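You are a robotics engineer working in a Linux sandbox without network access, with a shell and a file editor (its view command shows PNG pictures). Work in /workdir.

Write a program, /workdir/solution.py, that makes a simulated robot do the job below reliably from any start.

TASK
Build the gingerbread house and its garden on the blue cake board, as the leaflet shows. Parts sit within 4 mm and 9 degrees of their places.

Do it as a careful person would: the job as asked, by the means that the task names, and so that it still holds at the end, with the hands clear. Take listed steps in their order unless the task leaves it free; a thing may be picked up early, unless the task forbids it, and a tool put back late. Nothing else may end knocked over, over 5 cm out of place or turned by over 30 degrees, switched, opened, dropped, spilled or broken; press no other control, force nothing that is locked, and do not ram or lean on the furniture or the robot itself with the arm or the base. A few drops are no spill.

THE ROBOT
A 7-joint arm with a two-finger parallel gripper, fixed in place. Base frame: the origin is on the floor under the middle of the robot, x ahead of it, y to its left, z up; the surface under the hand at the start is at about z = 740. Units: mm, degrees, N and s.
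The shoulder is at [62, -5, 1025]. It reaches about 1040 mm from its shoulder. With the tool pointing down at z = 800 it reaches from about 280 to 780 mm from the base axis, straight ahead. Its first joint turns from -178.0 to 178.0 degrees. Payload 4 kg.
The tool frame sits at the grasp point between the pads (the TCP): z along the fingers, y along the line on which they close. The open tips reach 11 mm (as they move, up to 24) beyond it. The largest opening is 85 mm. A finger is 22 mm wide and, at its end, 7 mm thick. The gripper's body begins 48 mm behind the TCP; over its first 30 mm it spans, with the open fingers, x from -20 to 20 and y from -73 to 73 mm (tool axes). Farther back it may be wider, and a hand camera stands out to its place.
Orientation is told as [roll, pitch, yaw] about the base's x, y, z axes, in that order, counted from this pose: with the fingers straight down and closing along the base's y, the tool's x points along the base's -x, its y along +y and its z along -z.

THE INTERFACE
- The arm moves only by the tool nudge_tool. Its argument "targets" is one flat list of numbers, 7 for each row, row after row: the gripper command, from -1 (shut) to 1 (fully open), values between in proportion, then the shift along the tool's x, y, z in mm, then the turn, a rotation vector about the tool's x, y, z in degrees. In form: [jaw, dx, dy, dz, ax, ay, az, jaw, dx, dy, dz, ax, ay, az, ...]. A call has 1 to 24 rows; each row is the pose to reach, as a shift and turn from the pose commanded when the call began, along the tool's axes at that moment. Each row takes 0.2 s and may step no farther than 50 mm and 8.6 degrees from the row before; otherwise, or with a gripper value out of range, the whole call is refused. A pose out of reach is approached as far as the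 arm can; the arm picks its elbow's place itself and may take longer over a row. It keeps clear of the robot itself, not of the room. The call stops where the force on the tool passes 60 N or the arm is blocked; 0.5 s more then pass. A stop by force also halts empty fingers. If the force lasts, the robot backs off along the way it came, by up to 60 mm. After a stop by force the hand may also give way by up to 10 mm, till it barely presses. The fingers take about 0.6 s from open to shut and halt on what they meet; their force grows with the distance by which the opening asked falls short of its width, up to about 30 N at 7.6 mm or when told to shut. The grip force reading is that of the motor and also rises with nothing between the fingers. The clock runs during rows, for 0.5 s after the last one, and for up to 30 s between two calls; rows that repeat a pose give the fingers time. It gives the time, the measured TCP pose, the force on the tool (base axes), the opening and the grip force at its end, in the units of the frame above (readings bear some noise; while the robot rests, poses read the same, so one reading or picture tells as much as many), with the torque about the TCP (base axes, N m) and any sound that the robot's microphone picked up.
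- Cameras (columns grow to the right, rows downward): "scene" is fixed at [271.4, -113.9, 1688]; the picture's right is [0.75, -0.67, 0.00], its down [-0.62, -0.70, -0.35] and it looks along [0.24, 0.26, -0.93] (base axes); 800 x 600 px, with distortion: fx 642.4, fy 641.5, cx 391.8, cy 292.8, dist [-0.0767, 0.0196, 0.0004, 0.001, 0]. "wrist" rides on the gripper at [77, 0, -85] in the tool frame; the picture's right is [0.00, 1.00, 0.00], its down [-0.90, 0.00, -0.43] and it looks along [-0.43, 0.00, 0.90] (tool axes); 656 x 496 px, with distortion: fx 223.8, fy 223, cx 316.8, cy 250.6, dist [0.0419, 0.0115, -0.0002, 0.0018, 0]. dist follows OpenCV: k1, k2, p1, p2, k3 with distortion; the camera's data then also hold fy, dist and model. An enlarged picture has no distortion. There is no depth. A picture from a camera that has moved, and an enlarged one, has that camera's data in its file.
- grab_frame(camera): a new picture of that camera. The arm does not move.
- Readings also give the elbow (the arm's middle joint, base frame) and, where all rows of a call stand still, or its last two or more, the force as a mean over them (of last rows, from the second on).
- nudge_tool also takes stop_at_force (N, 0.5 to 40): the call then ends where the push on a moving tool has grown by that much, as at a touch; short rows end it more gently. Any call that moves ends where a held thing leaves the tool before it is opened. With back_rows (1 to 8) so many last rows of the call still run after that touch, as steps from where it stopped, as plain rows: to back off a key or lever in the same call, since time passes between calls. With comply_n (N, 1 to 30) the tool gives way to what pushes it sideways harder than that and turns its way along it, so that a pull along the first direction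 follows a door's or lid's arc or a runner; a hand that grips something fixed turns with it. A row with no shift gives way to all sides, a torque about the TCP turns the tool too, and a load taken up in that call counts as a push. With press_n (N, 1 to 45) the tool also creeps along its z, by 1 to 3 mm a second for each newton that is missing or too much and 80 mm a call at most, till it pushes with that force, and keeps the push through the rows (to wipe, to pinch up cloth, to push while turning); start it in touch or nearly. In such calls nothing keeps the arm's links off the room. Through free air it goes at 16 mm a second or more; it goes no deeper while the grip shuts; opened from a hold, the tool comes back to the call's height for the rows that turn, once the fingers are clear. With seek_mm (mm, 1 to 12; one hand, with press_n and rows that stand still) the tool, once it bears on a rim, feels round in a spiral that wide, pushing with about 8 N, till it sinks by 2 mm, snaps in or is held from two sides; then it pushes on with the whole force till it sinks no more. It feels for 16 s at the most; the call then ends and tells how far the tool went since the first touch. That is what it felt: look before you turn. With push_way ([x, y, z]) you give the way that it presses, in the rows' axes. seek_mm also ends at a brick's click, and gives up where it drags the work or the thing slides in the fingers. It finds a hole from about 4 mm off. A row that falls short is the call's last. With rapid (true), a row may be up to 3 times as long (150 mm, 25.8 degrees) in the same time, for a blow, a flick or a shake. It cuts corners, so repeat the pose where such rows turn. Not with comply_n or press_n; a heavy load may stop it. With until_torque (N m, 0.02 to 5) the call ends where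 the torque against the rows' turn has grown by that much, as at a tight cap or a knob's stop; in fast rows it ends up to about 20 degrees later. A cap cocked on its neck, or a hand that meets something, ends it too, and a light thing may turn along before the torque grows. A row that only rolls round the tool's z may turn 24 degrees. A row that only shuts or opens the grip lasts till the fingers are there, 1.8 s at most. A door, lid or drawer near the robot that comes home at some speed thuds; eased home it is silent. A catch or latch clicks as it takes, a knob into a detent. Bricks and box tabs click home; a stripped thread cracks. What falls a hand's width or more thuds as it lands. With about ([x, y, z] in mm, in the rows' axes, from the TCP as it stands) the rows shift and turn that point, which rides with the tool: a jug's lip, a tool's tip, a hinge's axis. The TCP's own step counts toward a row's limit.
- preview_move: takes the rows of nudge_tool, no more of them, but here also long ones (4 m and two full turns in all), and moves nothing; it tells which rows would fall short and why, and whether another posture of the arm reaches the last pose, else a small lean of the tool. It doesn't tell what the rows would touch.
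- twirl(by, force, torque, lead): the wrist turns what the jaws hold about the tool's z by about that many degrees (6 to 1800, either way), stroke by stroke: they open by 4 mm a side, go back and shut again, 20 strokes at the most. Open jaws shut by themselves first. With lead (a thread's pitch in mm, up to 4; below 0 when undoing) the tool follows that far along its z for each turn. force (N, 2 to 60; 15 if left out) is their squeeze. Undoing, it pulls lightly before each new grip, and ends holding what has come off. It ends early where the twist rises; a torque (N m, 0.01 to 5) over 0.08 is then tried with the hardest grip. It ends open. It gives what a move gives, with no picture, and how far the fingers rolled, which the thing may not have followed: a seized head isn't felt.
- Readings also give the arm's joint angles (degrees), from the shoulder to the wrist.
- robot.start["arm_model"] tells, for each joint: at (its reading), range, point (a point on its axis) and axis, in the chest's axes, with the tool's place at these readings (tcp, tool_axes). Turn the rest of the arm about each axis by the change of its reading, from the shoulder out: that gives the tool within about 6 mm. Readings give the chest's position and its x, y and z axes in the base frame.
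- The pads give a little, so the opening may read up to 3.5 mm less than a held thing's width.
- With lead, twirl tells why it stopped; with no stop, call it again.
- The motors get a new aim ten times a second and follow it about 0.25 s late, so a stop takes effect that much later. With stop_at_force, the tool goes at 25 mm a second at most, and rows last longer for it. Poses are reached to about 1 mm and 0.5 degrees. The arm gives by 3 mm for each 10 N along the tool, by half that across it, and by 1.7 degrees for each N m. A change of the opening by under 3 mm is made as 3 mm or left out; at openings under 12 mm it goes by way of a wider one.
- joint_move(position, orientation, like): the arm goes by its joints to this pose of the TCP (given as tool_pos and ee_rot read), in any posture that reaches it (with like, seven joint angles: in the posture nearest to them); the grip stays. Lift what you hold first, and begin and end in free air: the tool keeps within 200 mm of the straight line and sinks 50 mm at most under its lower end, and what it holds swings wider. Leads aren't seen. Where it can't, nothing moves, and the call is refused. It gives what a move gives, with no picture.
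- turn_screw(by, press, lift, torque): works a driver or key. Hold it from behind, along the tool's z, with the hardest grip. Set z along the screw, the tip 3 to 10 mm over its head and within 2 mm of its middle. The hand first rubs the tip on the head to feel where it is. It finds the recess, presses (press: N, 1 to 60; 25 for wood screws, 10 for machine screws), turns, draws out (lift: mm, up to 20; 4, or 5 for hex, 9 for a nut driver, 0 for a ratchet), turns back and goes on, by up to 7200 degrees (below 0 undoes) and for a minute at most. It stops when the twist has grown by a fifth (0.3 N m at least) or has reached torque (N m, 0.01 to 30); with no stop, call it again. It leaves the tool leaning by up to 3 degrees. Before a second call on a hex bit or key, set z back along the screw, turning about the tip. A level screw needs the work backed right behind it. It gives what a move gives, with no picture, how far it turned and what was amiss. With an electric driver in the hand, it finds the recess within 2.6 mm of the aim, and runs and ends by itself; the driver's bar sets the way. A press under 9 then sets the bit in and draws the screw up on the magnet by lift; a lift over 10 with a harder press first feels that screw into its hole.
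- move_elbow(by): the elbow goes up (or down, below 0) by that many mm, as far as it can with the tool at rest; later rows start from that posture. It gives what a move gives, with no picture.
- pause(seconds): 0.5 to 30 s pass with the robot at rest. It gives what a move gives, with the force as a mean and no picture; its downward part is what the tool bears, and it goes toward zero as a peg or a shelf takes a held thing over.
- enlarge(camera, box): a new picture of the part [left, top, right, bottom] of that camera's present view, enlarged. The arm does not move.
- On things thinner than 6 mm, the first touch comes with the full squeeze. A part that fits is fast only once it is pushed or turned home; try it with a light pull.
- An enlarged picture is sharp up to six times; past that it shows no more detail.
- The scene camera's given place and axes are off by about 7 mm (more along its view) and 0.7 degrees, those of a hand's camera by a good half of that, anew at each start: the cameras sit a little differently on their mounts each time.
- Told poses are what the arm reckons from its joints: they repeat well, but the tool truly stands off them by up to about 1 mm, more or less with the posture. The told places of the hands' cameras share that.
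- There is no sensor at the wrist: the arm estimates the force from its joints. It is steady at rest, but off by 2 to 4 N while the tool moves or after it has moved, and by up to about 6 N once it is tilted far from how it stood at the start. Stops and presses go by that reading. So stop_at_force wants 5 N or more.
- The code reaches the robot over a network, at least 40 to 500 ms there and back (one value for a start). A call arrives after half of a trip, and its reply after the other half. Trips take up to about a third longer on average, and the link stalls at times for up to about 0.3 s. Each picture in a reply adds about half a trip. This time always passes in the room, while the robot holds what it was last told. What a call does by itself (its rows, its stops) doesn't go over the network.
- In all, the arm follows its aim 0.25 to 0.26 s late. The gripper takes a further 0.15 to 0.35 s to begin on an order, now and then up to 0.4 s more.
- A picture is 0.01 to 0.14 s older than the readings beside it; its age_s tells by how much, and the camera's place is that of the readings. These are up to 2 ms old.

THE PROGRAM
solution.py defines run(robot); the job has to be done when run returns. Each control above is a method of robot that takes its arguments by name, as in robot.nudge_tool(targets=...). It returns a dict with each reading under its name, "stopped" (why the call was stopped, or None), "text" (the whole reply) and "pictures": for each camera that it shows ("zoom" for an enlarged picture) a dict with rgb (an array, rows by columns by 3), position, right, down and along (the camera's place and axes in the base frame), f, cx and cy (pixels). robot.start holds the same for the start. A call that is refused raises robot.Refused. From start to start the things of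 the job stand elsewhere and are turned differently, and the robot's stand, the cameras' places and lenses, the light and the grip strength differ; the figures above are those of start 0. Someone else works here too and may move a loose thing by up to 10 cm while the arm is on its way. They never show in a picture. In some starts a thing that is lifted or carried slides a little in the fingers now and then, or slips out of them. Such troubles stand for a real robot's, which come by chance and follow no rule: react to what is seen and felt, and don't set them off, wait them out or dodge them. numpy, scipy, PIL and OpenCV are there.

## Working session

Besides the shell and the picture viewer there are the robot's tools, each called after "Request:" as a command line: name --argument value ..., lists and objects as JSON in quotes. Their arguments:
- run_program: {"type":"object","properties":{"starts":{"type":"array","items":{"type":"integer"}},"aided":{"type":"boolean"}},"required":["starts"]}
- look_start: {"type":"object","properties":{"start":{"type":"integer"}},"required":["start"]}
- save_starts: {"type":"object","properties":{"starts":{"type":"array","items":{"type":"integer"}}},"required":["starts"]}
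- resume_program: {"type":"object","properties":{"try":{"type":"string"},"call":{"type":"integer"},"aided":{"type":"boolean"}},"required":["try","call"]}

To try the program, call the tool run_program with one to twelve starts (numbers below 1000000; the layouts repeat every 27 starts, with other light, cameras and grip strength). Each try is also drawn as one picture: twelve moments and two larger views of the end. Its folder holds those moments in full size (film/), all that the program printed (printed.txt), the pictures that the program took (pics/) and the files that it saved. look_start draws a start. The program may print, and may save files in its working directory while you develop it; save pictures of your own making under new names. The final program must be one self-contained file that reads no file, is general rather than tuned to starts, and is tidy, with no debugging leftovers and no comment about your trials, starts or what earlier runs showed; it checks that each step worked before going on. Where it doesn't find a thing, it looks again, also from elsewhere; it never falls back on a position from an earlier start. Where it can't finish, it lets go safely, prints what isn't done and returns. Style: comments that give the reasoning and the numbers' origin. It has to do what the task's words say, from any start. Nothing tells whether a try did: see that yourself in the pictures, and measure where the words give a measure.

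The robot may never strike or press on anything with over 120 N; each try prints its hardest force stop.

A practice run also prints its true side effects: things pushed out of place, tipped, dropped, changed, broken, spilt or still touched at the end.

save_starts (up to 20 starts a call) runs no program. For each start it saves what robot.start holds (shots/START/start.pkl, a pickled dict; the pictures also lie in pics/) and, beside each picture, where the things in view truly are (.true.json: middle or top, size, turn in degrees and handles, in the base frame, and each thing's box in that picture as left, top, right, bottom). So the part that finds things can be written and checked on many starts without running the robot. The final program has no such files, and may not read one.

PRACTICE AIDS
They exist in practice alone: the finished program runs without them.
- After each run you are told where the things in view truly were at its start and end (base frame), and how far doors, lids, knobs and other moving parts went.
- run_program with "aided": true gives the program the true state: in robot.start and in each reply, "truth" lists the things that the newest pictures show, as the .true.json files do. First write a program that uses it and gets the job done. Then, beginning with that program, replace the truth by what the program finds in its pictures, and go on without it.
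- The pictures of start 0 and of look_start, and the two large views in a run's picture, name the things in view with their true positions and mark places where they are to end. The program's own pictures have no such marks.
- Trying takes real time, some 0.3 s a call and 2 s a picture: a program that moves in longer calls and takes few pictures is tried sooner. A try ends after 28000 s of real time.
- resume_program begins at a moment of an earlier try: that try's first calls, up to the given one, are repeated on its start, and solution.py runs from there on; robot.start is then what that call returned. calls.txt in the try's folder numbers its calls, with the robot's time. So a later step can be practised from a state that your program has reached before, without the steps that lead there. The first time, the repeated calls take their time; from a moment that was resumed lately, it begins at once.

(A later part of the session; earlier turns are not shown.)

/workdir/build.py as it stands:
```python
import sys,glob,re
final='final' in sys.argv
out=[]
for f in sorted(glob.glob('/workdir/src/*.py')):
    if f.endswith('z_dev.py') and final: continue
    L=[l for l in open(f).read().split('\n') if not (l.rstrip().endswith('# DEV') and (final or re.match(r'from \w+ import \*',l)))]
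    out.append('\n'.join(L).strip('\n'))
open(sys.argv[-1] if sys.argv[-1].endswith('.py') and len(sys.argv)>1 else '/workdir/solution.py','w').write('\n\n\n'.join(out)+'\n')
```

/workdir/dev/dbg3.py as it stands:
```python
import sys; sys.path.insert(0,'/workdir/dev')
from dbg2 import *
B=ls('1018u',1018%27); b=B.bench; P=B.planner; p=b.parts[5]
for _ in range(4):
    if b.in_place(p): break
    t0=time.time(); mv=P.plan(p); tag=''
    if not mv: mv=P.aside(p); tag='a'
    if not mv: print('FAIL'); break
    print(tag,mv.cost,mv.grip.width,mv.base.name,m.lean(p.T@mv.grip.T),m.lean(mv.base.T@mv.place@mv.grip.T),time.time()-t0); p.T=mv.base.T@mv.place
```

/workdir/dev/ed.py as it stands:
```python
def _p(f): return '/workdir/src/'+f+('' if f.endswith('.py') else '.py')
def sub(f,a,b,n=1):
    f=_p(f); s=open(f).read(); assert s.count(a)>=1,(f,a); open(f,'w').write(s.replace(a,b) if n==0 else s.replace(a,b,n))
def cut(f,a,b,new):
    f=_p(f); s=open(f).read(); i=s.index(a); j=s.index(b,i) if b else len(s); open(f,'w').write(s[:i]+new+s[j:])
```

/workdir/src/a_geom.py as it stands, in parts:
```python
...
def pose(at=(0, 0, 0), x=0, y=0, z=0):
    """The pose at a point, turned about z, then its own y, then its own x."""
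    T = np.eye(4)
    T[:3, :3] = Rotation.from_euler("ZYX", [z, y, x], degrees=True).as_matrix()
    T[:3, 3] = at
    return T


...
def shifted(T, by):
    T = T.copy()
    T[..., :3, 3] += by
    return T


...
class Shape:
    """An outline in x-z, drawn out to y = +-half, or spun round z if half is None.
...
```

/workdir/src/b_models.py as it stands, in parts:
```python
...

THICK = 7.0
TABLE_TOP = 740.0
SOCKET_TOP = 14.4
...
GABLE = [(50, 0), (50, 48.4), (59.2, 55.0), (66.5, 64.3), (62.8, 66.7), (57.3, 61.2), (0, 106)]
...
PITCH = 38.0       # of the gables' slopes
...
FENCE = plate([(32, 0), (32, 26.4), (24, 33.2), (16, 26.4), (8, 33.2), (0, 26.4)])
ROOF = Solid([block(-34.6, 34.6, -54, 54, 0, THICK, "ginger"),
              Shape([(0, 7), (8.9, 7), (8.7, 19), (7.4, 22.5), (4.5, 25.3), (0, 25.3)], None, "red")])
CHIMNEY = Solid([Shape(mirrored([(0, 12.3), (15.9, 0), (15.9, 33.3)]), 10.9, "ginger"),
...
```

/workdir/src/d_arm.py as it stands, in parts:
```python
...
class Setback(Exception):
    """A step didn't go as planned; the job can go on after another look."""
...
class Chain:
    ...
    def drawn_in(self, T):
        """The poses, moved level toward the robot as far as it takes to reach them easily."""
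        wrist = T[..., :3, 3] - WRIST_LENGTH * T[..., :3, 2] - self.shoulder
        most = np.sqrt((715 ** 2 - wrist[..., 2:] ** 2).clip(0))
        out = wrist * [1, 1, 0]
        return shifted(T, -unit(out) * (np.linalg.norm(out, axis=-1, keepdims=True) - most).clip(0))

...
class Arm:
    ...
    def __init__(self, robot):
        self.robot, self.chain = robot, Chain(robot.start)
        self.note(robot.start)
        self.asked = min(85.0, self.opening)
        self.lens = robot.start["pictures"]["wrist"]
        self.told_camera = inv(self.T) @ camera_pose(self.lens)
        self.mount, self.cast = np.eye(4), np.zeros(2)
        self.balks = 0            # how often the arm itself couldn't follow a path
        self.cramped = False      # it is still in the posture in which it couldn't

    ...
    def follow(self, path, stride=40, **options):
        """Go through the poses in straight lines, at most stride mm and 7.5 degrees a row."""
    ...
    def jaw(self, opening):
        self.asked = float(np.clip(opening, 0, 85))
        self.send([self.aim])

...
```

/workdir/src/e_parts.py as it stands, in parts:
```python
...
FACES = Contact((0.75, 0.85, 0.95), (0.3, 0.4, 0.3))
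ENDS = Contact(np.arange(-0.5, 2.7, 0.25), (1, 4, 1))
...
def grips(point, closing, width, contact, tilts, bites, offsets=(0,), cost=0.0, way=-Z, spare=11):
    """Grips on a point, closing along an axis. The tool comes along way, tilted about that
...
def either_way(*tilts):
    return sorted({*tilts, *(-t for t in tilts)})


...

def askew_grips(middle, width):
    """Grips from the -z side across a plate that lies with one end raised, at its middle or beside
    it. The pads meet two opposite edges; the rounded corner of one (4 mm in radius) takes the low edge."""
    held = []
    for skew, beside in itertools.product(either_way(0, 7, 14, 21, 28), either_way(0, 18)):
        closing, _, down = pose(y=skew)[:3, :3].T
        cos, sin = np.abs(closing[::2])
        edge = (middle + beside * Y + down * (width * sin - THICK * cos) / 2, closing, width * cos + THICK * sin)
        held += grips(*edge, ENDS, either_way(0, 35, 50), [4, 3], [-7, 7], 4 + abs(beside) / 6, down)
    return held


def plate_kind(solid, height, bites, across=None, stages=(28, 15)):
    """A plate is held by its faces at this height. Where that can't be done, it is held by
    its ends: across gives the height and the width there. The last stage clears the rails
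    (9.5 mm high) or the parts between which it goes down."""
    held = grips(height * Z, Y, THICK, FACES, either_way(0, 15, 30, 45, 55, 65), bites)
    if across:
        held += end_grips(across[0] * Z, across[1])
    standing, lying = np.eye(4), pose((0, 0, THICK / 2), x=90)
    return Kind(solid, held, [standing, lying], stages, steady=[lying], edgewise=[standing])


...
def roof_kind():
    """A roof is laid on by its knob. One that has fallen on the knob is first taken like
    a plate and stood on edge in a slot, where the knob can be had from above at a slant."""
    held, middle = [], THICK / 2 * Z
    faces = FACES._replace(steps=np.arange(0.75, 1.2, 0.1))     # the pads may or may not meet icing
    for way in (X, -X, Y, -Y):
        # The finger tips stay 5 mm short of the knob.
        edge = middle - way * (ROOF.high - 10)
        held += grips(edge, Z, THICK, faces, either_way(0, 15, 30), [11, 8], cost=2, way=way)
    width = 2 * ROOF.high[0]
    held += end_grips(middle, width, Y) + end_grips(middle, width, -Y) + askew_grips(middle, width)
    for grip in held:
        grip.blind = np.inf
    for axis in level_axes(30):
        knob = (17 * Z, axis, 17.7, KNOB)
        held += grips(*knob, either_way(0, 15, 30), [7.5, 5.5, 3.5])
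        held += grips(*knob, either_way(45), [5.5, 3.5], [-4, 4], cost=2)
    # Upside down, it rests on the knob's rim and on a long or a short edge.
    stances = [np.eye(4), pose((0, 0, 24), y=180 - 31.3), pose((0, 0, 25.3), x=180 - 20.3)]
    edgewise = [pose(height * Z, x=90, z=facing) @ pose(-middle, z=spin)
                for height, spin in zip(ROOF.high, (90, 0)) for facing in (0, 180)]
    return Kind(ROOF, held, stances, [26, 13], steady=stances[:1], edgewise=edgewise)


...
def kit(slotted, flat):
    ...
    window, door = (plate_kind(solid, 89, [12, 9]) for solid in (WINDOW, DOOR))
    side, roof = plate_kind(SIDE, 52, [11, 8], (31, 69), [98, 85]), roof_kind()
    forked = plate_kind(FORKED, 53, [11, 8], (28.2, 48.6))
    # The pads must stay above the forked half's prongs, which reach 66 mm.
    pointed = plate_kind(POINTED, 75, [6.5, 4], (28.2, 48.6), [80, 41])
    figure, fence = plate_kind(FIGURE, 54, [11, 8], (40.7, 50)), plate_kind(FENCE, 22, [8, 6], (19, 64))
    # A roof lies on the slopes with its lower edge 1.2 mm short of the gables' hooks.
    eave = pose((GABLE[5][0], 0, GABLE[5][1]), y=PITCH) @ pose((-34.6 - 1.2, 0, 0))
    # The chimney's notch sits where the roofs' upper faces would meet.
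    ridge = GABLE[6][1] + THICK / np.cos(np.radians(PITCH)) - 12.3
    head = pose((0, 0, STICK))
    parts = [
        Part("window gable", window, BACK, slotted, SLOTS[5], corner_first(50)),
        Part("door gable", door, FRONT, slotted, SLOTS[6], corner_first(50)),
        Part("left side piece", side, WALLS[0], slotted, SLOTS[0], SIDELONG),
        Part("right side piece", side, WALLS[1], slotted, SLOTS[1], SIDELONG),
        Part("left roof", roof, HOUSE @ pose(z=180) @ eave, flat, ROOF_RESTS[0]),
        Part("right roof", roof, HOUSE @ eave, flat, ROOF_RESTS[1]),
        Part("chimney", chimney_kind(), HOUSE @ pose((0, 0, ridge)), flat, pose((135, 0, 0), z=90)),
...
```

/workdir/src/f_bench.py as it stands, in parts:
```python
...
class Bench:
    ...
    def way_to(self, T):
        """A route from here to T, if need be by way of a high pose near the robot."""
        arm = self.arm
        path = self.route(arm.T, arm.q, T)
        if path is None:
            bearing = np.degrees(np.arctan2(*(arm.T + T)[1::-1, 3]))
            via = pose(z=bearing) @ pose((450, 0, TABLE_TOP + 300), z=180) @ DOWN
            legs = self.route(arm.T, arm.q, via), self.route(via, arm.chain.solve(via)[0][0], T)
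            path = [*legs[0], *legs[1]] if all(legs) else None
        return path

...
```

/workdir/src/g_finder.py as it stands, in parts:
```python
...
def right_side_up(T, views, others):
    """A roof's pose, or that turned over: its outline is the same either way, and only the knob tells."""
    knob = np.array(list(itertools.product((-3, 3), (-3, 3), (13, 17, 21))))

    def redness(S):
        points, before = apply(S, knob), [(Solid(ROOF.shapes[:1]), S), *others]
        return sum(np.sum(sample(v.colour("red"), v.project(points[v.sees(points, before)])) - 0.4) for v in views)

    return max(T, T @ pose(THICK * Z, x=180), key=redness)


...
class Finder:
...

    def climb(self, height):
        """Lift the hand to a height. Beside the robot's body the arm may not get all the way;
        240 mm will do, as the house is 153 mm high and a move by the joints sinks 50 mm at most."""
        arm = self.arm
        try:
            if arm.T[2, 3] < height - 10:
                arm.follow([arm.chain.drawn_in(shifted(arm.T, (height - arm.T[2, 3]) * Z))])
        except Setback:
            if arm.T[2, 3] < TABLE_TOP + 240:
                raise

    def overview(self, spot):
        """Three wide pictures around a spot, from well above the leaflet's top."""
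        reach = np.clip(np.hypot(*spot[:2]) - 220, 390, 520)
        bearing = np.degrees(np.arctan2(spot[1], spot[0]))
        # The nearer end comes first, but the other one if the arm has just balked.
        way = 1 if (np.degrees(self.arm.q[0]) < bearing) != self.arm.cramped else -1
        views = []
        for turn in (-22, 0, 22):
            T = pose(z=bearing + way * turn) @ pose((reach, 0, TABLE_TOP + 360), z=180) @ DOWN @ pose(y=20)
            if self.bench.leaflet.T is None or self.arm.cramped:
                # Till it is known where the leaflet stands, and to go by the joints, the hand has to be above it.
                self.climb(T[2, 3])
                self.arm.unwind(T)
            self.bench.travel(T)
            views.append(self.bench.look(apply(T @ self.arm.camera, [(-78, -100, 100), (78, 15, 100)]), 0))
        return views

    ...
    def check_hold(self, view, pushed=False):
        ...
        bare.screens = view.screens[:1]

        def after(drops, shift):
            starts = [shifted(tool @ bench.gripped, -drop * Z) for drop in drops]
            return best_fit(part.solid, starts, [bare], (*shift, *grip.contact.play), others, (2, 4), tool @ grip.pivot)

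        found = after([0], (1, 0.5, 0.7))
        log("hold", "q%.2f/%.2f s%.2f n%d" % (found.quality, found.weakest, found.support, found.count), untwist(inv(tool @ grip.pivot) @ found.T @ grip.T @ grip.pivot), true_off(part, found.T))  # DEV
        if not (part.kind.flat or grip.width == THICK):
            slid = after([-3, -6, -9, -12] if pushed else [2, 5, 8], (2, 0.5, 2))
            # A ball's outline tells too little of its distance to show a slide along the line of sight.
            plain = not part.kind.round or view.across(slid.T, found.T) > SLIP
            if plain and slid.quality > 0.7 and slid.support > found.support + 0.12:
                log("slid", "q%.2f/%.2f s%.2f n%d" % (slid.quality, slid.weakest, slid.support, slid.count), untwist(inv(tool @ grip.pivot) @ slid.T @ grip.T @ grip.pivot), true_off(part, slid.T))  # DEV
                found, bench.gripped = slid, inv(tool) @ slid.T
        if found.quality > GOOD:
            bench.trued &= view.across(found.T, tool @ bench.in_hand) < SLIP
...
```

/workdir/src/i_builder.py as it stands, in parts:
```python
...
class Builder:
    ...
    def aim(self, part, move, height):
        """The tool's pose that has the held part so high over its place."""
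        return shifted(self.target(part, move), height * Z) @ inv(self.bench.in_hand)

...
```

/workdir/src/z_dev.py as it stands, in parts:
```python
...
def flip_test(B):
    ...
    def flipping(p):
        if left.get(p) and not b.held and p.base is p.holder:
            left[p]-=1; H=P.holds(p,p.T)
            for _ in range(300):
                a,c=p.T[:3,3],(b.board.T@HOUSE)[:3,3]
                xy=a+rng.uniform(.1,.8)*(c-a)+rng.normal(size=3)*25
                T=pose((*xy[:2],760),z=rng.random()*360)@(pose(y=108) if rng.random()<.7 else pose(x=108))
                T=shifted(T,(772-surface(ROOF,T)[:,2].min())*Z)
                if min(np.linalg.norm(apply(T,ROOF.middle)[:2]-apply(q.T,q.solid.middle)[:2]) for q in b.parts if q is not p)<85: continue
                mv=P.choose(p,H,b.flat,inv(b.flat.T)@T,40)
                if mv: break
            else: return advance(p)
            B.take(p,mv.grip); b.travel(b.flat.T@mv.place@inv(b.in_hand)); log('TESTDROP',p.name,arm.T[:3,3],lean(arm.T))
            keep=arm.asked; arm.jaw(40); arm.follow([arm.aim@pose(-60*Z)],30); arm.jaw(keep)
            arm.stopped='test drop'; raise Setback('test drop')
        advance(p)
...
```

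```bash
cd /workdir && python - <<'E'
import sys; sys.path.insert(0,'/workdir/dev')
from ed import *
sub('b_models.py','THICK = 7.0\n','THICK, ROOF_THICK = 7.0, 6.0\n')
sub('b_models.py','''-54, 54, 0, THICK, "ginger"),
              Shape([(0, 7), (8.9, 7), (8.7, 19)''','''-54, 54, 0, ROOF_THICK, "ginger"),
              Shape([(0, 6), (8.9, 6), (8.7, 19)''')
sub('e_parts.py','''    held, middle = [], THICK / 2 * Z
    faces = FACES._replace(steps=np.arange(0.75, 1.2, 0.1))     # the pads may or may not meet icing
''','''    held, middle, width = [], ROOF_THICK / 2 * Z, 2 * ROOF.high[0]
''')
sub('e_parts.py',"grips(edge, Z, THICK, faces,","grips(edge, Z, ROOF_THICK, FACES,")
sub('e_parts.py','''    width = 2 * ROOF.high[0]
''','')
sub('e_parts.py',"askew_grips(middle, width)\n    for grip","askew_grips(width, ROOF_THICK)\n    for grip")
cut('e_parts.py','def askew_grips(middle, width):','def plate_kind(solid, height','''def askew_grips(width, thick):
    """Grips from the -z side across a plate that lies with one end raised, at its middle or beside
    it. The pads meet two opposite edges; the rounded corner of one (4 mm in radius) takes the low edge."""
    held = []
    for skew, beside in itertools.product(either_way(0, 7, 14, 21, 28), either_way(0, 18)):
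        closing, _, down = pose(y=skew)[:3, :3].T
        cos, sin = np.abs(closing[::2])
        edge = (0, beside, thick / 2) + down * (width * sin - thick * cos) / 2
        held += grips(edge, closing, width * cos + thick * sin, ENDS, either_way(0, 35, 50), [4, 3], [-7, 7],
                      cost=4 + abs(beside) / 6, way=down)
    return held


''')
sub('e_parts.py',"pose((0, 0, 24), y=180 - 31.3), pose((0, 0, 25.3), x=180 - 20.3)]","pose((0, 0, 23.7), y=180 - 32.7), pose((0, 0, 25.2), x=180 - 21.3)]")
sub('e_parts.py','''    # The chimney's notch sits where the roofs' upper faces would meet.
    ridge = GABLE[6][1] + THICK / np.cos(np.radians(PITCH)) - 12.3
''','''    # The chimney's notch, 12.3 mm deep, sits 1.5 mm above where the roofs' upper faces would meet.
    ridge = GABLE[6][1] + ROOF_THICK / np.cos(np.radians(PITCH)) + 1.5 - 12.3
''')
sub('g_finder.py',"T @ pose(THICK * Z, x=180)","T @ pose(ROOF_THICK * Z, x=180)")
sub('g_finder.py',"grip.width == THICK","grip.contact is FACES")
sub('f_bench.py','''        if path is None:
            raise Setback("there is no clear way there")
''','''        if path is None:
            self.arm.cramped = True
            raise Setback("there is no clear way there")
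''')
sub('d_arm.py',"self.cramped = False      # it is still in the posture in which it couldn't","self.cramped = False      # it is in a posture from which it couldn't go on")
sub('z_dev.py',"arm.jaw(40); arm.follow([arm.aim@pose(-60*Z)],30); arm.jaw(keep)","arm.jaw(mv.grip.wide); arm.follow([arm.aim@pose(-60*Z)],30); arm.jaw(keep)")
E
grep -n "THICK" src/*.py | grep -v -E "HOLDER_THICK|BOARD_THICK" | cut -c1-140; python build.py; python dev/dbg3.py
```

```text
src/b_models.py:64:THICK, ROOF_THICK = 7.0, 6.0
src/b_models.py:70:    return Solid([Shape(mirrored(right), THICK / 2, colour)])
src/b_models.py:137:ROOF = Solid([block(-34.6, 34.6, -54, 54, 0, ROOF_THICK, "ginger"),
src/e_parts.py:65:        self.round, self.flat = turn < 90, solid.high[1] < THICK
src/e_parts.py:115:    held = grips(height * Z, Y, THICK, FACES, either_way(0, 15, 30, 45, 55, 65), bites)
src/e_parts.py:118:    standing, lying = np.eye(4), pose((0, 0, THICK / 2), x=90)
src/e_parts.py:168:    held, middle, width = [], ROOF_THICK / 2 * Z, 2 * ROOF.high[0]
src/e_parts.py:172:        held += grips(edge, Z, ROOF_THICK, FACES, either_way(0, 15, 30), [11, 8], cost=2, way=way)
src/e_parts.py:173:    held += end_grips(middle, width, Y) + end_grips(middle, width, -Y) + askew_grips(width, ROOF_THICK)
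src/e_parts.py:242:    ridge = GABLE[6][1] + ROOF_THICK / np.cos(np.radians(PITCH)) + 1.5 - 12.3
src/g_finder.py:58:    return max(T, T @ pose(ROOF_THICK * Z, x=180), key=redness)
 32.687311096403036 69.2 slotted holder 37.73051543919894 55.00000000000002 1.72855544090271
 13.261050517473475 6.0 slotted holder 0.0 0.0 8.256943702697754
 6.524854819177062 17.7 board 52.23875609296496 39.20612226861724 0.4366261959075928
```

Request:
run_program --starts '[1025,1003,1008]' --aided true

```text
start 1025: the program ran to its end; ended at 861 s after 306 calls; force stops 0; side effects: none; picture: runs/068_start1025/film.png
truly, at the start (base frame, mm): blue cake board middle [541.0, 258.0, 754.0], turned -84.0 degrees; gingerbread window gable middle [603.0, 488.0, 803.0], turned -90.0 degrees; gingerbread door gable middle [648.0, 488.0, 803.0], turned -90.0 degrees; gingerbread side piece middle [378.0, 488.0, 781.0], turned -90.0 degrees; gingerbread side piece middle [423.0, 488.0, 781.0], turned -90.0 degrees; gingerbread roof piece middle [478.0, 32.0, 762.0], turned 0.0 degrees; gingerbread roof piece middle [570.0, 32.0, 762.0], turned 0.0 degrees; gingerbread chimney middle [648.0, 32.0, 768.0], turned -90.0 degrees; forked tree half middle [513.0, 488.0, 783.0], turned -90.0 degrees; pointed tree half middle [558.0, 488.0, 793.0], turned -90.0 degrees; gingerbread figure middle [468.0, 488.0, 783.0], turned -90.0 degrees; red lollipop middle [647.0, -16.0, 784.0], turned -90.0 degrees; yellow lollipop middle [650.0, 77.0, 784.0], turned -90.0 degrees; gingerbread fence middle [373.0, 32.0, 766.0], turned -90.0 degrees; gingerbread fence middle [415.0, 32.0, 766.0], turned -90.0 degrees; flat holder middle [513.0, 32.0, 752.0], turned -90.0 degrees
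truly, at the end (base frame, mm): blue cake board middle [541.0, 258.0, 754.0], turned -84.0 degrees; gingerbread window gable middle [632.0, 267.0, 807.0], turned -84.0 degrees; gingerbread door gable middle [554.0, 259.0, 807.0], turned -84.0 degrees; gingerbread roof piece middle [586.0, 300.0, 847.0], turned 96.0 degrees; gingerbread roof piece middle [595.0, 226.0, 847.0], turned -84.0 degrees; gingerbread chimney middle [648.0, 31.0, 768.0], turned -90.0 degrees; forked tree half middle [513.0, 488.0, 783.0], turned -90.0 degrees; pointed tree half middle [558.0, 488.0, 793.0], turned -90.0 degrees; gingerbread figure middle [468.0, 488.0, 783.0], turned -90.0 degrees; red lollipop middle [646.0, -16.0, 784.0], turned -90.0 degrees; yellow lollipop middle [650.0, 76.0, 784.0], turned -90.0 degrees; gingerbread fence middle [373.0, 31.0, 766.0], turned -90.0 degrees; gingerbread fence middle [415.0, 31.0, 766.0], turned -90.0 degrees
left roof: test drop
left roof: the arm fell short of its aim: no reason given
right roof: test drop
All parts are in their places.

start 1003: the program ran to its end; ended at 648 s after 269 calls; force stops 0; side effects: none; picture: runs/068_start1003/film.png
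truly, at the start (base frame, mm): blue cake board middle [587.0, 319.0, 754.0], turned -90.0 degrees; gingerbread window gable middle [611.0, 548.0, 803.0], turned -87.0 degrees; gingerbread door gable middle [656.0, 550.0, 803.0], turned -87.0 degrees; gingerbread side piece middle [386.0, 538.0, 781.0], turned -87.0 degrees; gingerbread side piece middle [431.0, 540.0, 781.0], turned -87.0 degrees; gingerbread roof piece middle [478.0, 96.0, 762.0], turned -2.0 degrees; gingerbread roof piece middle [570.0, 92.0, 762.0], turned -2.0 degrees; gingerbread chimney middle [647.0, 89.0, 768.0], turned -92.0 degrees; forked tree half middle [521.0, 544.0, 783.0], turned -87.0 degrees; pointed tree half middle [566.0, 546.0, 793.0], turned -87.0 degrees; gingerbread figure middle [476.0, 542.0, 783.0], turned -87.0 degrees; red lollipop middle [627.0, 49.0, 757.0], turned 9.0 degrees; yellow lollipop middle [665.0, 153.0, 753.0], turned 72.0 degrees; gingerbread fence middle [373.0, 100.0, 766.0], turned -92.0 degrees; gingerbread fence middle [415.0, 98.0, 766.0], turned -92.0 degrees; dolly peg middle [400.0, 651.0, 747.0], turned -85.0 degrees
truly, at the end (base frame, mm): blue cake board middle [587.0, 319.0, 754.0], turned -90.0 degrees; gingerbread window gable middle [679.0, 318.0, 807.0], turned -90.0 degrees; gingerbread door gable middle [600.0, 319.0, 807.0], turned -91.0 degrees; gingerbread roof piece middle [640.0, 356.0, 847.0], turned -90.0 degrees; gingerbread roof piece middle [637.0, 281.0, 847.0], turned -90.0 degrees; gingerbread chimney middle [648.0, 89.0, 768.0], turned -92.0 degrees; forked tree half middle [521.0, 544.0, 783.0], turned -87.0 degrees; pointed tree half middle [566.0, 546.0, 793.0], turned -87.0 degrees; gingerbread figure middle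 [476.0, 542.0, 783.0], turned -87.0 degrees; red lollipop middle [628.0, 49.0, 757.0], turned 9.0 degrees; yellow lollipop middle [666.0, 152.0, 753.0], turned 71.0 degrees; gingerbread fence middle [373.0, 99.0, 766.0], turned -92.0 degrees; gingerbread fence middle [415.0, 98.0, 766.0], turned -92.0 degrees
left roof: test drop
right roof: test drop
All parts are in their places.

start 1008: the program ran to its end; ended at 448 s after 166 calls; force stops 0; side effects: none; picture: runs/068_start1008/film.png
truly, at the start (base frame, mm): blue cake board middle [319.0, 552.0, 754.0], turned -43.0 degrees; gingerbread window gable middle [171.0, 718.0, 803.0], turned -49.0 degrees; gingerbread door gable middle [205.0, 748.0, 803.0], turned -49.0 degrees; gingerbread side piece middle [2.0, 570.0, 781.0], turned -49.0 degrees; gingerbread side piece middle [36.0, 600.0, 781.0], turned -49.0 degrees; gingerbread roof piece middle [421.0, 325.0, 762.0], turned 45.0 degrees; gingerbread roof piece middle [486.0, 390.0, 762.0], turned 45.0 degrees; gingerbread chimney middle [542.0, 446.0, 768.0], turned -45.0 degrees; forked tree half middle [104.0, 659.0, 783.0], turned -49.0 degrees; pointed tree half middle [137.0, 689.0, 793.0], turned -49.0 degrees; gingerbread figure middle [70.0, 629.0, 783.0], turned -49.0 degrees; red lollipop middle [574.0, 411.0, 784.0], turned -45.0 degrees; yellow lollipop middle [486.0, 483.0, 753.0], turned 5.0 degrees; gingerbread fence middle [347.0, 251.0, 766.0], turned -45.0 degrees; gingerbread fence middle [377.0, 281.0, 766.0], turned -45.0 degrees; dolly peg middle [-36.0, 672.0, 747.0], turned -40.0 degrees
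truly, at the end (base frame, mm): blue cake board middle [319.0, 552.0, 754.0], turned -43.0 degrees; gingerbread window gable middle [382.0, 618.0, 807.0], turned -43.0 degrees; gingerbread door gable middle [330.0, 562.0, 807.0], turned -42.0 degrees; gingerbread side piece middle [388.0, 561.0, 785.0], turned -133.0 degrees; gingerbread roof piece middle [328.0, 615.0, 847.0], turned -43.0 degrees; gingerbread roof piece middle [388.0, 459.0, 771.0], turned 55.0 degrees; gingerbread chimney middle [542.0, 446.0, 768.0], turned -45.0 degrees; forked tree half middle [104.0, 659.0, 783.0], turned -49.0 degrees; pointed tree half middle [137.0, 689.0, 793.0], turned -49.0 degrees; gingerbread figure middle [70.0, 629.0, 783.0], turned -49.0 degrees; red lollipop middle [574.0, 411.0, 784.0], turned -45.0 degrees; yellow lollipop middle [486.0, 483.0, 753.0], turned 5.0 degrees; gingerbread fence middle [347.0, 251.0, 766.0], turned -45.0 degrees; gingerbread fence middle [377.0, 281.0, 766.0], turned -45.0 degrees; flat holder middle [446.0, 350.0, 752.0], turned -45.0 degrees; slotted holder middle [104.0, 659.0, 749.0], turned -49.0 degrees
left roof: test drop
right roof: test drop
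right roof: there is no clear way there
right roof: the arm fell short of its aim: no reason given
right roof: the arm fell short of its aim: no reason given
right roof: the arm fell short of its aim: no reason given
right roof: the arm fell short of its aim: no reason given
right roof: the arm fell short of its aim: no reason given
right roof: the arm fell short of its aim: no reason given
right roof: the arm fell short of its aim: no reason given
right roof: the arm fell short of its aim: no reason given
right roof: the arm fell short of its aim: no reason given
right roof: the arm fell short of its aim: no reason given
right roof: the arm fell short of its aim: no reason given
right roof: the arm fell short of its aim: no reason given
right roof: the arm fell short of its aim: no reason given
right roof: the arm fell short of its aim: no reason given
Stopped: too many setbacks. Not in place: right roof.
```

```bash
cd /workdir && for s in 1025 1003; do echo == $s; awk '/TESTDROP/{f=1} f' runs/068_start$s/log.txt | grep -E "TESTDROP|search|plan |SETBACK|left .*TRUE" | cut -c1-150; done; echo == 1008;  awk '/TESTDROP right/{f=1} f' runs/068_start1008/log.txt | grep -E "TESTDROP|   arm|SETBACK" | cut -c1-170 | head -22; grep -B1 "fell short" runs/068_start1025/log.txt | cut -c1-170
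```

```text
== 1025
[311/40] TESTDROP left roof [514.6 132.9 826.5] 52.90
[316/40] SETBACK left roof test drop
[355/48] search left roof q1.00/0.98 s0.93 n556 at [512.7 121.7 776.7] ypr [-162.8   33.4  174.7] true-est [-0.7  1.2 -0.3] tilt 147/146 yaw 17.0/-163
[387/62] plan left roof 21.83 slotted holder w 66.75 tilts 40.34 55.00
[483/80] SETBACK left roof the arm fell short of its aim: no reason given
[518/86] plan left roof 7.17 board w 17.70 tilts 52.40 39.21
[561/90] left 2.02 0.33 TRUE [-0.3 -2.9 -0.2] tilt 38
[595/91] TESTDROP right roof [580.1 113.1 824.9] 63.30
[600/91] SETBACK right roof test drop
[619/99] search right roof q1.00/1.00 s0.92 n551 at [580.4 109.9 765. ] ypr [  0.1   0.7 179.8] true-est [-0.3 -1.2  0.4] tilt 180/179 yaw -180.0/0
[725/158] left 0.43 0.30 TRUE [-73.9  -2.8  -0.2] tilt 38
[732/170] plan right roof 14.19 slotted holder w 6.00 tilts 0.22 0.00
[783/172] left 1.17 0.49 TRUE [-73.9  -2.8  -0.2] tilt 38
[790/173] plan right roof 7.48 board w 17.70 tilts 52.37 39.21
[844/178] left 1.81 0.18 TRUE [ 0.9 -1.9 -0.2] tilt 38
== 1003
[275/43] TESTDROP left roof [484.5 145.5 826.2] 53.20
[279/43] SETBACK left roof test drop
[297/51] search left roof q0.99/0.97 s0.91 n660 at [451.  166.6 774.1] ypr [ 62.8  27.6 163.4] true-est [0.4 0.2 0.3] tilt 149/148 yaw -117.0/63
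[311/62] plan left roof 18.26 slotted holder w 6.00 tilts 58.93 30.00
[372/64] left 1.16 0.41 TRUE [264.  -67.5 -85.2] tilt 0
[379/65] plan left roof 4.55 board w 17.70 tilts 44.90 7.00
[416/70] left 0.59 0.17 TRUE [-0.5  0.7 -0.2] tilt 38
[452/71] TESTDROP right roof [549.2 114.9 826.2] 52.70
[456/71] SETBACK right roof test drop
[475/79] search right roof q1.00/1.00 s0.95 n458 at [538.7  75.4 774.7] ypr [157.1  -9.4 161.4] true-est [-0.4  0.3 -0.1] tilt 160/159 yaw -23.0/157
[490/101] plan right roof 24.56 slotted holder w 66.75 tilts 33.30 40.00
[574/157] left 1.06 1.02 TRUE [-74.2   0.8  -0.2] tilt 38
[580/162] plan right roof 8.77 board w 17.70 tilts 52.35 39.21
[636/166] left 1.91 0.15 TRUE [ 0.9 -1.8 -0.2] tilt 38
== 1008
[417/66] TESTDROP right roof [359.2 451.8 806.4] 62.90
[418/66]    arm [359.4, 451.5, 806.1] [-0.2, -62.9, 27.9] o29.6 g0.1 F[-1.5, -2.6, -0.5] q[92, 57, 15, 128, -48, -55, 167]   [-0.04 -0.32 -0.03  0.1   0.13  0.  ]
[420/66]    arm [311.7, 426.9, 833.4] [-0.2, -62.9, 27.9] o29.6 g0.0 F[-0.6, -2.3, 0.1] q[104, 53, 21, 135, -54, -52, 164]   [-0.01  0.21 -0.24  0.09  0.12  0.  ]
[422/66]    arm [311.8, 426.9, 833.2] [-0.2, -62.9, 27.9] o16.3 g0.0 F[-0.7, -2.4, 0.1] q[104, 53, 21, 135, -54, -52, 164]   [ 0.13  0.12 -0.02  0.09  0.11  0.  ]
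[422/66] SETBACK right roof test drop
[424/66]    arm [311.8, 426.9, 833.3] [-0.2, -62.9, 27.9] o16.3 g0.1 F[-0.7, -2.4, 0.0] q[104, 53, 21, 135, -54, -52, 164]   [ 0.02  0.1  -0.06  0.08  0.1   0.  ]
[426/66]    arm [311.8, 427.0, 833.3] [-0.2, -62.9, 27.9] o29.6 g0.1 F[-0.7, -2.6, 0.0] q[104, 53, 21, 135, -54, -52, 164]   [-0.01  0.17 -0.01  0.08  0.09  0.  ]
[428/66]    arm [275.9, 408.2, 853.2] [-0.2, -62.9, 27.9] o29.6 g0.1 F[2.3, -3.0, -2.7] q[111, 49, 21, 138, -61, -51, 166]   [ 0.67  0.22 -0.15  0.07  0.09  0.  ]
[428/67] SETBACK right roof there is no clear way there
[430/67]    arm [276.1, 408.3, 900.8] [-0.1, -62.9, 27.9] o29.6 g0.0 F[0.3, -2.8, -0.7] q[116, 41, 28, 139, -64, -45, 176]   [177.23   0.31  90.94  -0.1    0.     0.  ]
[430/67] SETBACK right roof the arm fell short of its aim: no reason given
[432/67]    arm [276.2, 408.3, 900.4] [-0.2, -62.9, 27.9] o29.6 g0.1 F[0.3, -2.9, -0.8] q[116, 41, 28, 139, -64, -45, 176]   [177.65   0.11  91.01   0.1   -0.    -0.  ]
[432/67] SETBACK right roof the arm fell short of its aim: no reason given
[433/67]    arm [276.2, 408.3, 900.5] [-0.2, -62.9, 27.9] o29.6 g0.1 F[0.1, -2.9, -0.6] q[116, 41, 28, 139, -64, -45, 176]   [177.6    0.32  90.88   0.    -0.     0.  ]
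[433/67] SETBACK right roof the arm fell short of its aim: no reason given
[434/67]    arm [276.2, 408.3, 900.5] [-0.2, -62.9, 27.9] o29.6 g0.0 F[0.2, -2.8, -0.5] q[116, 41, 28, 139, -64, -45, 176]   [177.6    0.32  90.88   0.    -0.    -0.  ]
[434/67] SETBACK right roof the arm fell short of its aim: no reason given
[435/67]    arm [276.1, 408.3, 900.4] [-0.2, -62.9, 27.9] o29.6 g0.2 F[0.3, -3.0, -0.5] q[116, 41, 28, 139, -64, -45, 176]   [177.73   0.36  90.85   0.     0.     0.  ]
[435/67] SETBACK right roof the arm fell short of its aim: no reason given
[436/67]    arm [276.2, 408.3, 900.5] [-0.2, -62.9, 27.9] o29.6 g0.0 F[0.3, -2.9, -0.5] q[116, 41, 28, 139, -64, -45, 176]   [177.56   0.27  90.96   0.    -0.     0.  ]
[436/67] SETBACK right roof the arm fell short of its aim: no reason given
[438/67]    arm [276.2, 408.3, 900.5] [-0.2, -62.9, 27.9] o29.6 g0.0 F[0.3, -3.1, -0.7] q[116, 41, 28, 139, -64, -45, 176]   [177.6    0.32  90.88  -0.     0.     0.  ]
[483/80]    arm [394.7, 431.6, 862.6] [29.8, -4.3, -18.4] o78.4 g0.0 F[0.4, -0.5, -0.6] q[-133, -30, -175, 114, -62, 14, 176]   [-1.34  5.23  1.37  5.4   0.16 -2.14]
[483/80] SETBACK left roof the arm fell short of its aim: no reason given
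```

```bash
cd /workdir && grep -n "^def " src/a_geom.py && python - <<'E'
import sys; sys.path.insert(0,'/workdir/dev')
from ed import *
cut('g_finder.py','    def climb(self, height):','    def overview(self, spot):','''    def climb(self, height):
        """Lift the hand to a height. Beside the robot's body the arm may not get all the way;
        240 mm will do, as the house is 153 mm high and a move by the joints sinks 50 mm at most.
        Short of that, the tool is turned upright as it rises, which takes the wrist away from the body."""
        arm, enough = self.arm, TABLE_TOP + 240
        for way, least in ((arm.T[:3, 2], height - 10), (-Z, enough)):
            if arm.T[2, 3] < least:
                T = shifted(arm.T, (height - arm.T[2, 3]) * Z)
                T[:3, :3] = Rotation.align_vectors(way, T[:3, 2])[0].as_matrix() @ T[:3, :3]
                with contextlib.suppress(Setback):
                    arm.follow([arm.chain.drawn_in(T)])
        if arm.T[2, 3] < enough:
            raise Setback("the hand can't be lifted clear")

''')
E
python - <<'E'
import numpy as np, scipy
from scipy.spatial.transform import Rotation as R
print(scipy.__version__)
print(R.align_vectors(np.array([0,0,-1.]),np.array([.8,0,-.6]))[0].as_rotvec(degrees=True), R.align_vectors(np.array([.8,0,-.6]),np.array([.8,0,-.6]))[0].as_rotvec())
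E
python build.py
```

```text
27:def pose(at=(0, 0, 0), x=0, y=0, z=0):
35:def twist(v):
43:def untwist(T):
47:def inv(T):
51:def apply(T, points):
57:def shifted(T, by):
63:def unit(v):
67:def angle(a, b):
71:def apart(A, B):
77:def heading(T):
81:def between(A, B, share):
259:def arc(centre, radius, start, end, n):
264:def mirrored(right):
269:def block(x0, x1, y0, y1, z0, z1, colour):
326:def joined(things):
1.16.1
[ 0.         53.13010235  0.        ] [0. 0. 0.]
```

Request:
run_program --starts '[1008,1014,1021,1005]' --aided true

```text
start 1008: the program ran to its end; ended at 663 s after 238 calls; force stops 0; side effects: none; picture: runs/069_start1008/film.png
truly, at the start (base frame, mm): blue cake board middle [319.0, 552.0, 754.0], turned -43.0 degrees; gingerbread window gable middle [171.0, 718.0, 803.0], turned -49.0 degrees; gingerbread door gable middle [205.0, 748.0, 803.0], turned -49.0 degrees; gingerbread side piece middle [2.0, 570.0, 781.0], turned -49.0 degrees; gingerbread side piece middle [36.0, 600.0, 781.0], turned -49.0 degrees; gingerbread roof piece middle [421.0, 325.0, 762.0], turned 45.0 degrees; gingerbread roof piece middle [486.0, 390.0, 762.0], turned 45.0 degrees; gingerbread chimney middle [542.0, 446.0, 768.0], turned -45.0 degrees; forked tree half middle [104.0, 659.0, 783.0], turned -49.0 degrees; pointed tree half middle [137.0, 689.0, 793.0], turned -49.0 degrees; gingerbread figure middle [70.0, 629.0, 783.0], turned -49.0 degrees; red lollipop middle [574.0, 411.0, 784.0], turned -45.0 degrees; yellow lollipop middle [486.0, 483.0, 753.0], turned 5.0 degrees; gingerbread fence middle [347.0, 251.0, 766.0], turned -45.0 degrees; gingerbread fence middle [377.0, 281.0, 766.0], turned -45.0 degrees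; dolly peg middle [-36.0, 672.0, 747.0], turned -40.0 degrees
truly, at the end (base frame, mm): blue cake board middle [319.0, 552.0, 754.0], turned -43.0 degrees; gingerbread window gable middle [382.0, 618.0, 807.0], turned -43.0 degrees; gingerbread door gable middle [329.0, 560.0, 807.0], turned -42.0 degrees; gingerbread roof piece middle [326.0, 612.0, 847.0], turned -43.0 degrees; gingerbread roof piece middle [383.0, 564.0, 847.0], turned -43.0 degrees; gingerbread chimney middle [542.0, 446.0, 768.0], turned -45.0 degrees; forked tree half middle [104.0, 659.0, 783.0], turned -49.0 degrees; pointed tree half middle [137.0, 689.0, 793.0], turned -49.0 degrees; gingerbread figure middle [70.0, 629.0, 783.0], turned -49.0 degrees; red lollipop middle [574.0, 411.0, 784.0], turned -45.0 degrees; yellow lollipop middle [485.0, 483.0, 753.0], turned 5.0 degrees; gingerbread fence middle [347.0, 251.0, 766.0], turned -45.0 degrees; gingerbread fence middle [377.0, 281.0, 766.0], turned -45.0 degrees; slotted holder middle [104.0, 659.0, 749.0], turned -49.0 degrees; dolly peg middle [-36.0, 672.0, 747.0], turned -40.0 degrees
left roof: test drop
right roof: test drop
right roof: there is no clear way there
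All parts are in their places.

start 1014: the program ran to its end; ended at 1178 s after 429 calls; force stops 0; side effects: none; picture: runs/069_start1014/film.png
truly, at the start (base frame, mm): blue cake board middle [293.0, 524.0, 754.0], turned -43.0 degrees; gingerbread window gable middle [168.0, 729.0, 803.0], turned -46.0 degrees; gingerbread door gable middle [200.0, 760.0, 803.0], turned -46.0 degrees; gingerbread side piece middle [7.0, 571.0, 781.0], turned -46.0 degrees; gingerbread side piece middle [39.0, 603.0, 781.0], turned -46.0 degrees; gingerbread roof piece middle [386.0, 290.0, 762.0], turned 45.0 degrees; gingerbread roof piece middle [451.0, 355.0, 762.0], turned 45.0 degrees; gingerbread chimney middle [506.0, 410.0, 768.0], turned -45.0 degrees; forked tree half middle [104.0, 666.0, 783.0], turned -46.0 degrees; pointed tree half middle [136.0, 697.0, 793.0], turned -46.0 degrees; gingerbread figure middle [72.0, 634.0, 783.0], turned -46.0 degrees; red lollipop middle [539.0, 376.0, 784.0], turned -45.0 degrees; yellow lollipop middle [499.0, 476.0, 752.0], turned 116.0 degrees; gingerbread fence middle [312.0, 216.0, 766.0], turned -45.0 degrees; gingerbread fence middle [342.0, 245.0, 766.0], turned -45.0 degrees; slotted holder middle [104.0, 666.0, 749.0], turned -46.0 degrees
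truly, at the end (base frame, mm): blue cake board middle [293.0, 524.0, 754.0], turned -43.0 degrees; gingerbread window gable middle [356.0, 590.0, 807.0], turned -43.0 degrees; gingerbread door gable middle [303.0, 533.0, 807.0], turned -44.0 degrees; gingerbread side piece middle [298.0, 593.0, 785.0], turned -133.0 degrees; gingerbread side piece middle [362.0, 532.0, 785.0], turned -133.0 degrees; gingerbread roof piece middle [301.0, 586.0, 847.0], turned -43.0 degrees; gingerbread roof piece middle [355.0, 412.0, 767.0], turned -126.0 degrees; gingerbread chimney middle [507.0, 410.0, 768.0], turned -45.0 degrees; forked tree half middle [104.0, 666.0, 783.0], turned -46.0 degrees; pointed tree half middle [136.0, 697.0, 793.0], turned -46.0 degrees; gingerbread figure middle [72.0, 634.0, 783.0], turned -46.0 degrees; red lollipop middle [539.0, 374.0, 784.0], turned -45.0 degrees; yellow lollipop middle [499.0, 475.0, 752.0], turned 116.0 degrees; gingerbread fence middle [312.0, 215.0, 766.0], turned -45.0 degrees; gingerbread fence middle [342.0, 245.0, 766.0], turned -45.0 degrees
left roof: test drop
right roof: test drop
right roof: it has slipped out of the fingers
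right roof: it has slipped out of the fingers
right roof: it has slipped out of the fingers
right roof: it has slipped out of the fingers
right roof: it has slipped out of the fingers
right roof: it has slipped out of the fingers
right roof: it has slipped out of the fingers
Stopped: too many setbacks. Not in place: right roof.

start 1021: the program ran to its end; ended at 724 s after 315 calls; force stops 0; side effects: none; picture: runs/069_start1021/film.png
truly, at the start (base frame, mm): blue cake board middle [528.0, 169.0, 754.0], turned 5.0 degrees; gingerbread window gable middle [595.0, 398.0, 803.0], turned -90.0 degrees; gingerbread door gable middle [640.0, 399.0, 803.0], turned -90.0 degrees; gingerbread side piece middle [370.0, 396.0, 781.0], turned -90.0 degrees; gingerbread side piece middle [415.0, 397.0, 781.0], turned -90.0 degrees; gingerbread roof piece middle [472.0, -59.0, 762.0], turned -3.0 degrees; gingerbread roof piece middle [564.0, -63.0, 762.0], turned -3.0 degrees; gingerbread chimney middle [642.0, -67.0, 768.0], turned -93.0 degrees; forked tree half middle [505.0, 398.0, 783.0], turned -90.0 degrees; pointed tree half middle [550.0, 398.0, 793.0], turned -90.0 degrees; gingerbread figure middle [460.0, 397.0, 783.0], turned -90.0 degrees; red lollipop middle [639.0, -114.0, 784.0], turned -93.0 degrees; yellow lollipop middle [613.0, 65.0, 765.0], turned 6.0 degrees; gingerbread fence middle [367.0, -54.0, 766.0], turned -93.0 degrees; gingerbread fence middle [409.0, -56.0, 766.0], turned -93.0 degrees; flat holder middle [507.0, -60.0, 752.0], turned -93.0 degrees
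truly, at the end (base frame, mm): blue cake board middle [528.0, 169.0, 754.0], turned 5.0 degrees; gingerbread window gable middle [520.0, 259.0, 807.0], turned -175.0 degrees; gingerbread door gable middle [527.0, 182.0, 807.0], turned -175.0 degrees; gingerbread roof piece middle [486.0, 216.0, 847.0], turned 5.0 degrees; gingerbread roof piece middle [560.0, 223.0, 847.0], turned 5.0 degrees; gingerbread chimney middle [642.0, -67.0, 768.0], turned -93.0 degrees; forked tree half middle [505.0, 398.0, 783.0], turned -90.0 degrees; pointed tree half middle [550.0, 398.0, 793.0], turned -90.0 degrees; gingerbread figure middle [460.0, 397.0, 783.0], turned -90.0 degrees; red lollipop middle [638.0, -115.0, 784.0], turned -92.0 degrees; yellow lollipop middle [613.0, 65.0, 765.0], turned 6.0 degrees; gingerbread fence middle [367.0, -54.0, 766.0], turned -93.0 degrees; gingerbread fence middle [409.0, -56.0, 766.0], turned -93.0 degrees; flat holder middle [507.0, -60.0, 752.0], turned -93.0 degrees; peg block middle [380.0, -230.0, 760.0], turned -90.0 degrees; folded t-shirt middle [563.0, -253.0, 771.0], turned -89.0 degrees
left roof: test drop
left roof: it doesn't sit in the fingers as it did
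left roof: it doesn't sit in the fingers as it did
right roof: test drop
All parts are in their places.

start 1005: the program ran to its end; ended at 880 s after 299 calls; force stops 0; side effects: none; picture: runs/069_start1005/film.png
truly, at the start (base frame, mm): blue cake board middle [578.0, 207.0, 754.0], turned -88.0 degrees; gingerbread window gable middle [578.0, 429.0, 803.0], turned -92.0 degrees; gingerbread door gable middle [623.0, 427.0, 803.0], turned -92.0 degrees; gingerbread side piece middle [353.0, 436.0, 781.0], turned -92.0 degrees; gingerbread side piece middle [398.0, 435.0, 781.0], turned -92.0 degrees; gingerbread roof piece middle [478.0, -18.0, 762.0], turned 0.0 degrees; gingerbread roof piece middle [570.0, -18.0, 762.0], turned 0.0 degrees; gingerbread chimney middle [648.0, -18.0, 768.0], turned -90.0 degrees; forked tree half middle [488.0, 432.0, 783.0], turned -92.0 degrees; pointed tree half middle [533.0, 430.0, 793.0], turned -92.0 degrees; gingerbread figure middle [443.0, 433.0, 783.0], turned -92.0 degrees; red lollipop middle [647.0, -66.0, 784.0], turned -90.0 degrees; yellow lollipop middle [650.0, 27.0, 784.0], turned -90.0 degrees; gingerbread fence middle [373.0, -18.0, 766.0], turned -90.0 degrees; gingerbread fence middle [415.0, -18.0, 766.0], turned -90.0 degrees; slotted holder middle [488.0, 432.0, 749.0], turned -92.0 degrees
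truly, at the end (base frame, mm): blue cake board middle [578.0, 207.0, 754.0], turned -88.0 degrees; gingerbread window gable middle [669.0, 211.0, 807.0], turned -88.0 degrees; gingerbread door gable middle [591.0, 207.0, 807.0], turned -88.0 degrees; gingerbread roof piece middle [626.0, 246.0, 847.0], turned -87.0 degrees; gingerbread roof piece middle [631.0, 172.0, 847.0], turned 93.0 degrees; gingerbread chimney middle [648.0, -18.0, 768.0], turned -90.0 degrees; forked tree half middle [488.0, 432.0, 783.0], turned -92.0 degrees; pointed tree half middle [533.0, 430.0, 793.0], turned -92.0 degrees; gingerbread figure middle [443.0, 433.0, 783.0], turned -92.0 degrees; red lollipop middle [647.0, -66.0, 784.0], turned -90.0 degrees; yellow lollipop middle [650.0, 27.0, 784.0], turned -90.0 degrees; gingerbread fence middle [373.0, -18.0, 766.0], turned -90.0 degrees; gingerbread fence middle [415.0, -18.0, 766.0], turned -90.0 degrees; slotted holder middle [488.0, 432.0, 749.0], turned -92.0 degrees
left roof: test drop
left roof: there is no clear way there
right roof: test drop
right roof: the arm fell short of its aim: no reason given
right roof: the arm fell short of its aim: no reason given
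right roof: the arm fell short of its aim: no reason given
right roof: the arm fell short of its aim: no reason given
All parts are in their places.
```

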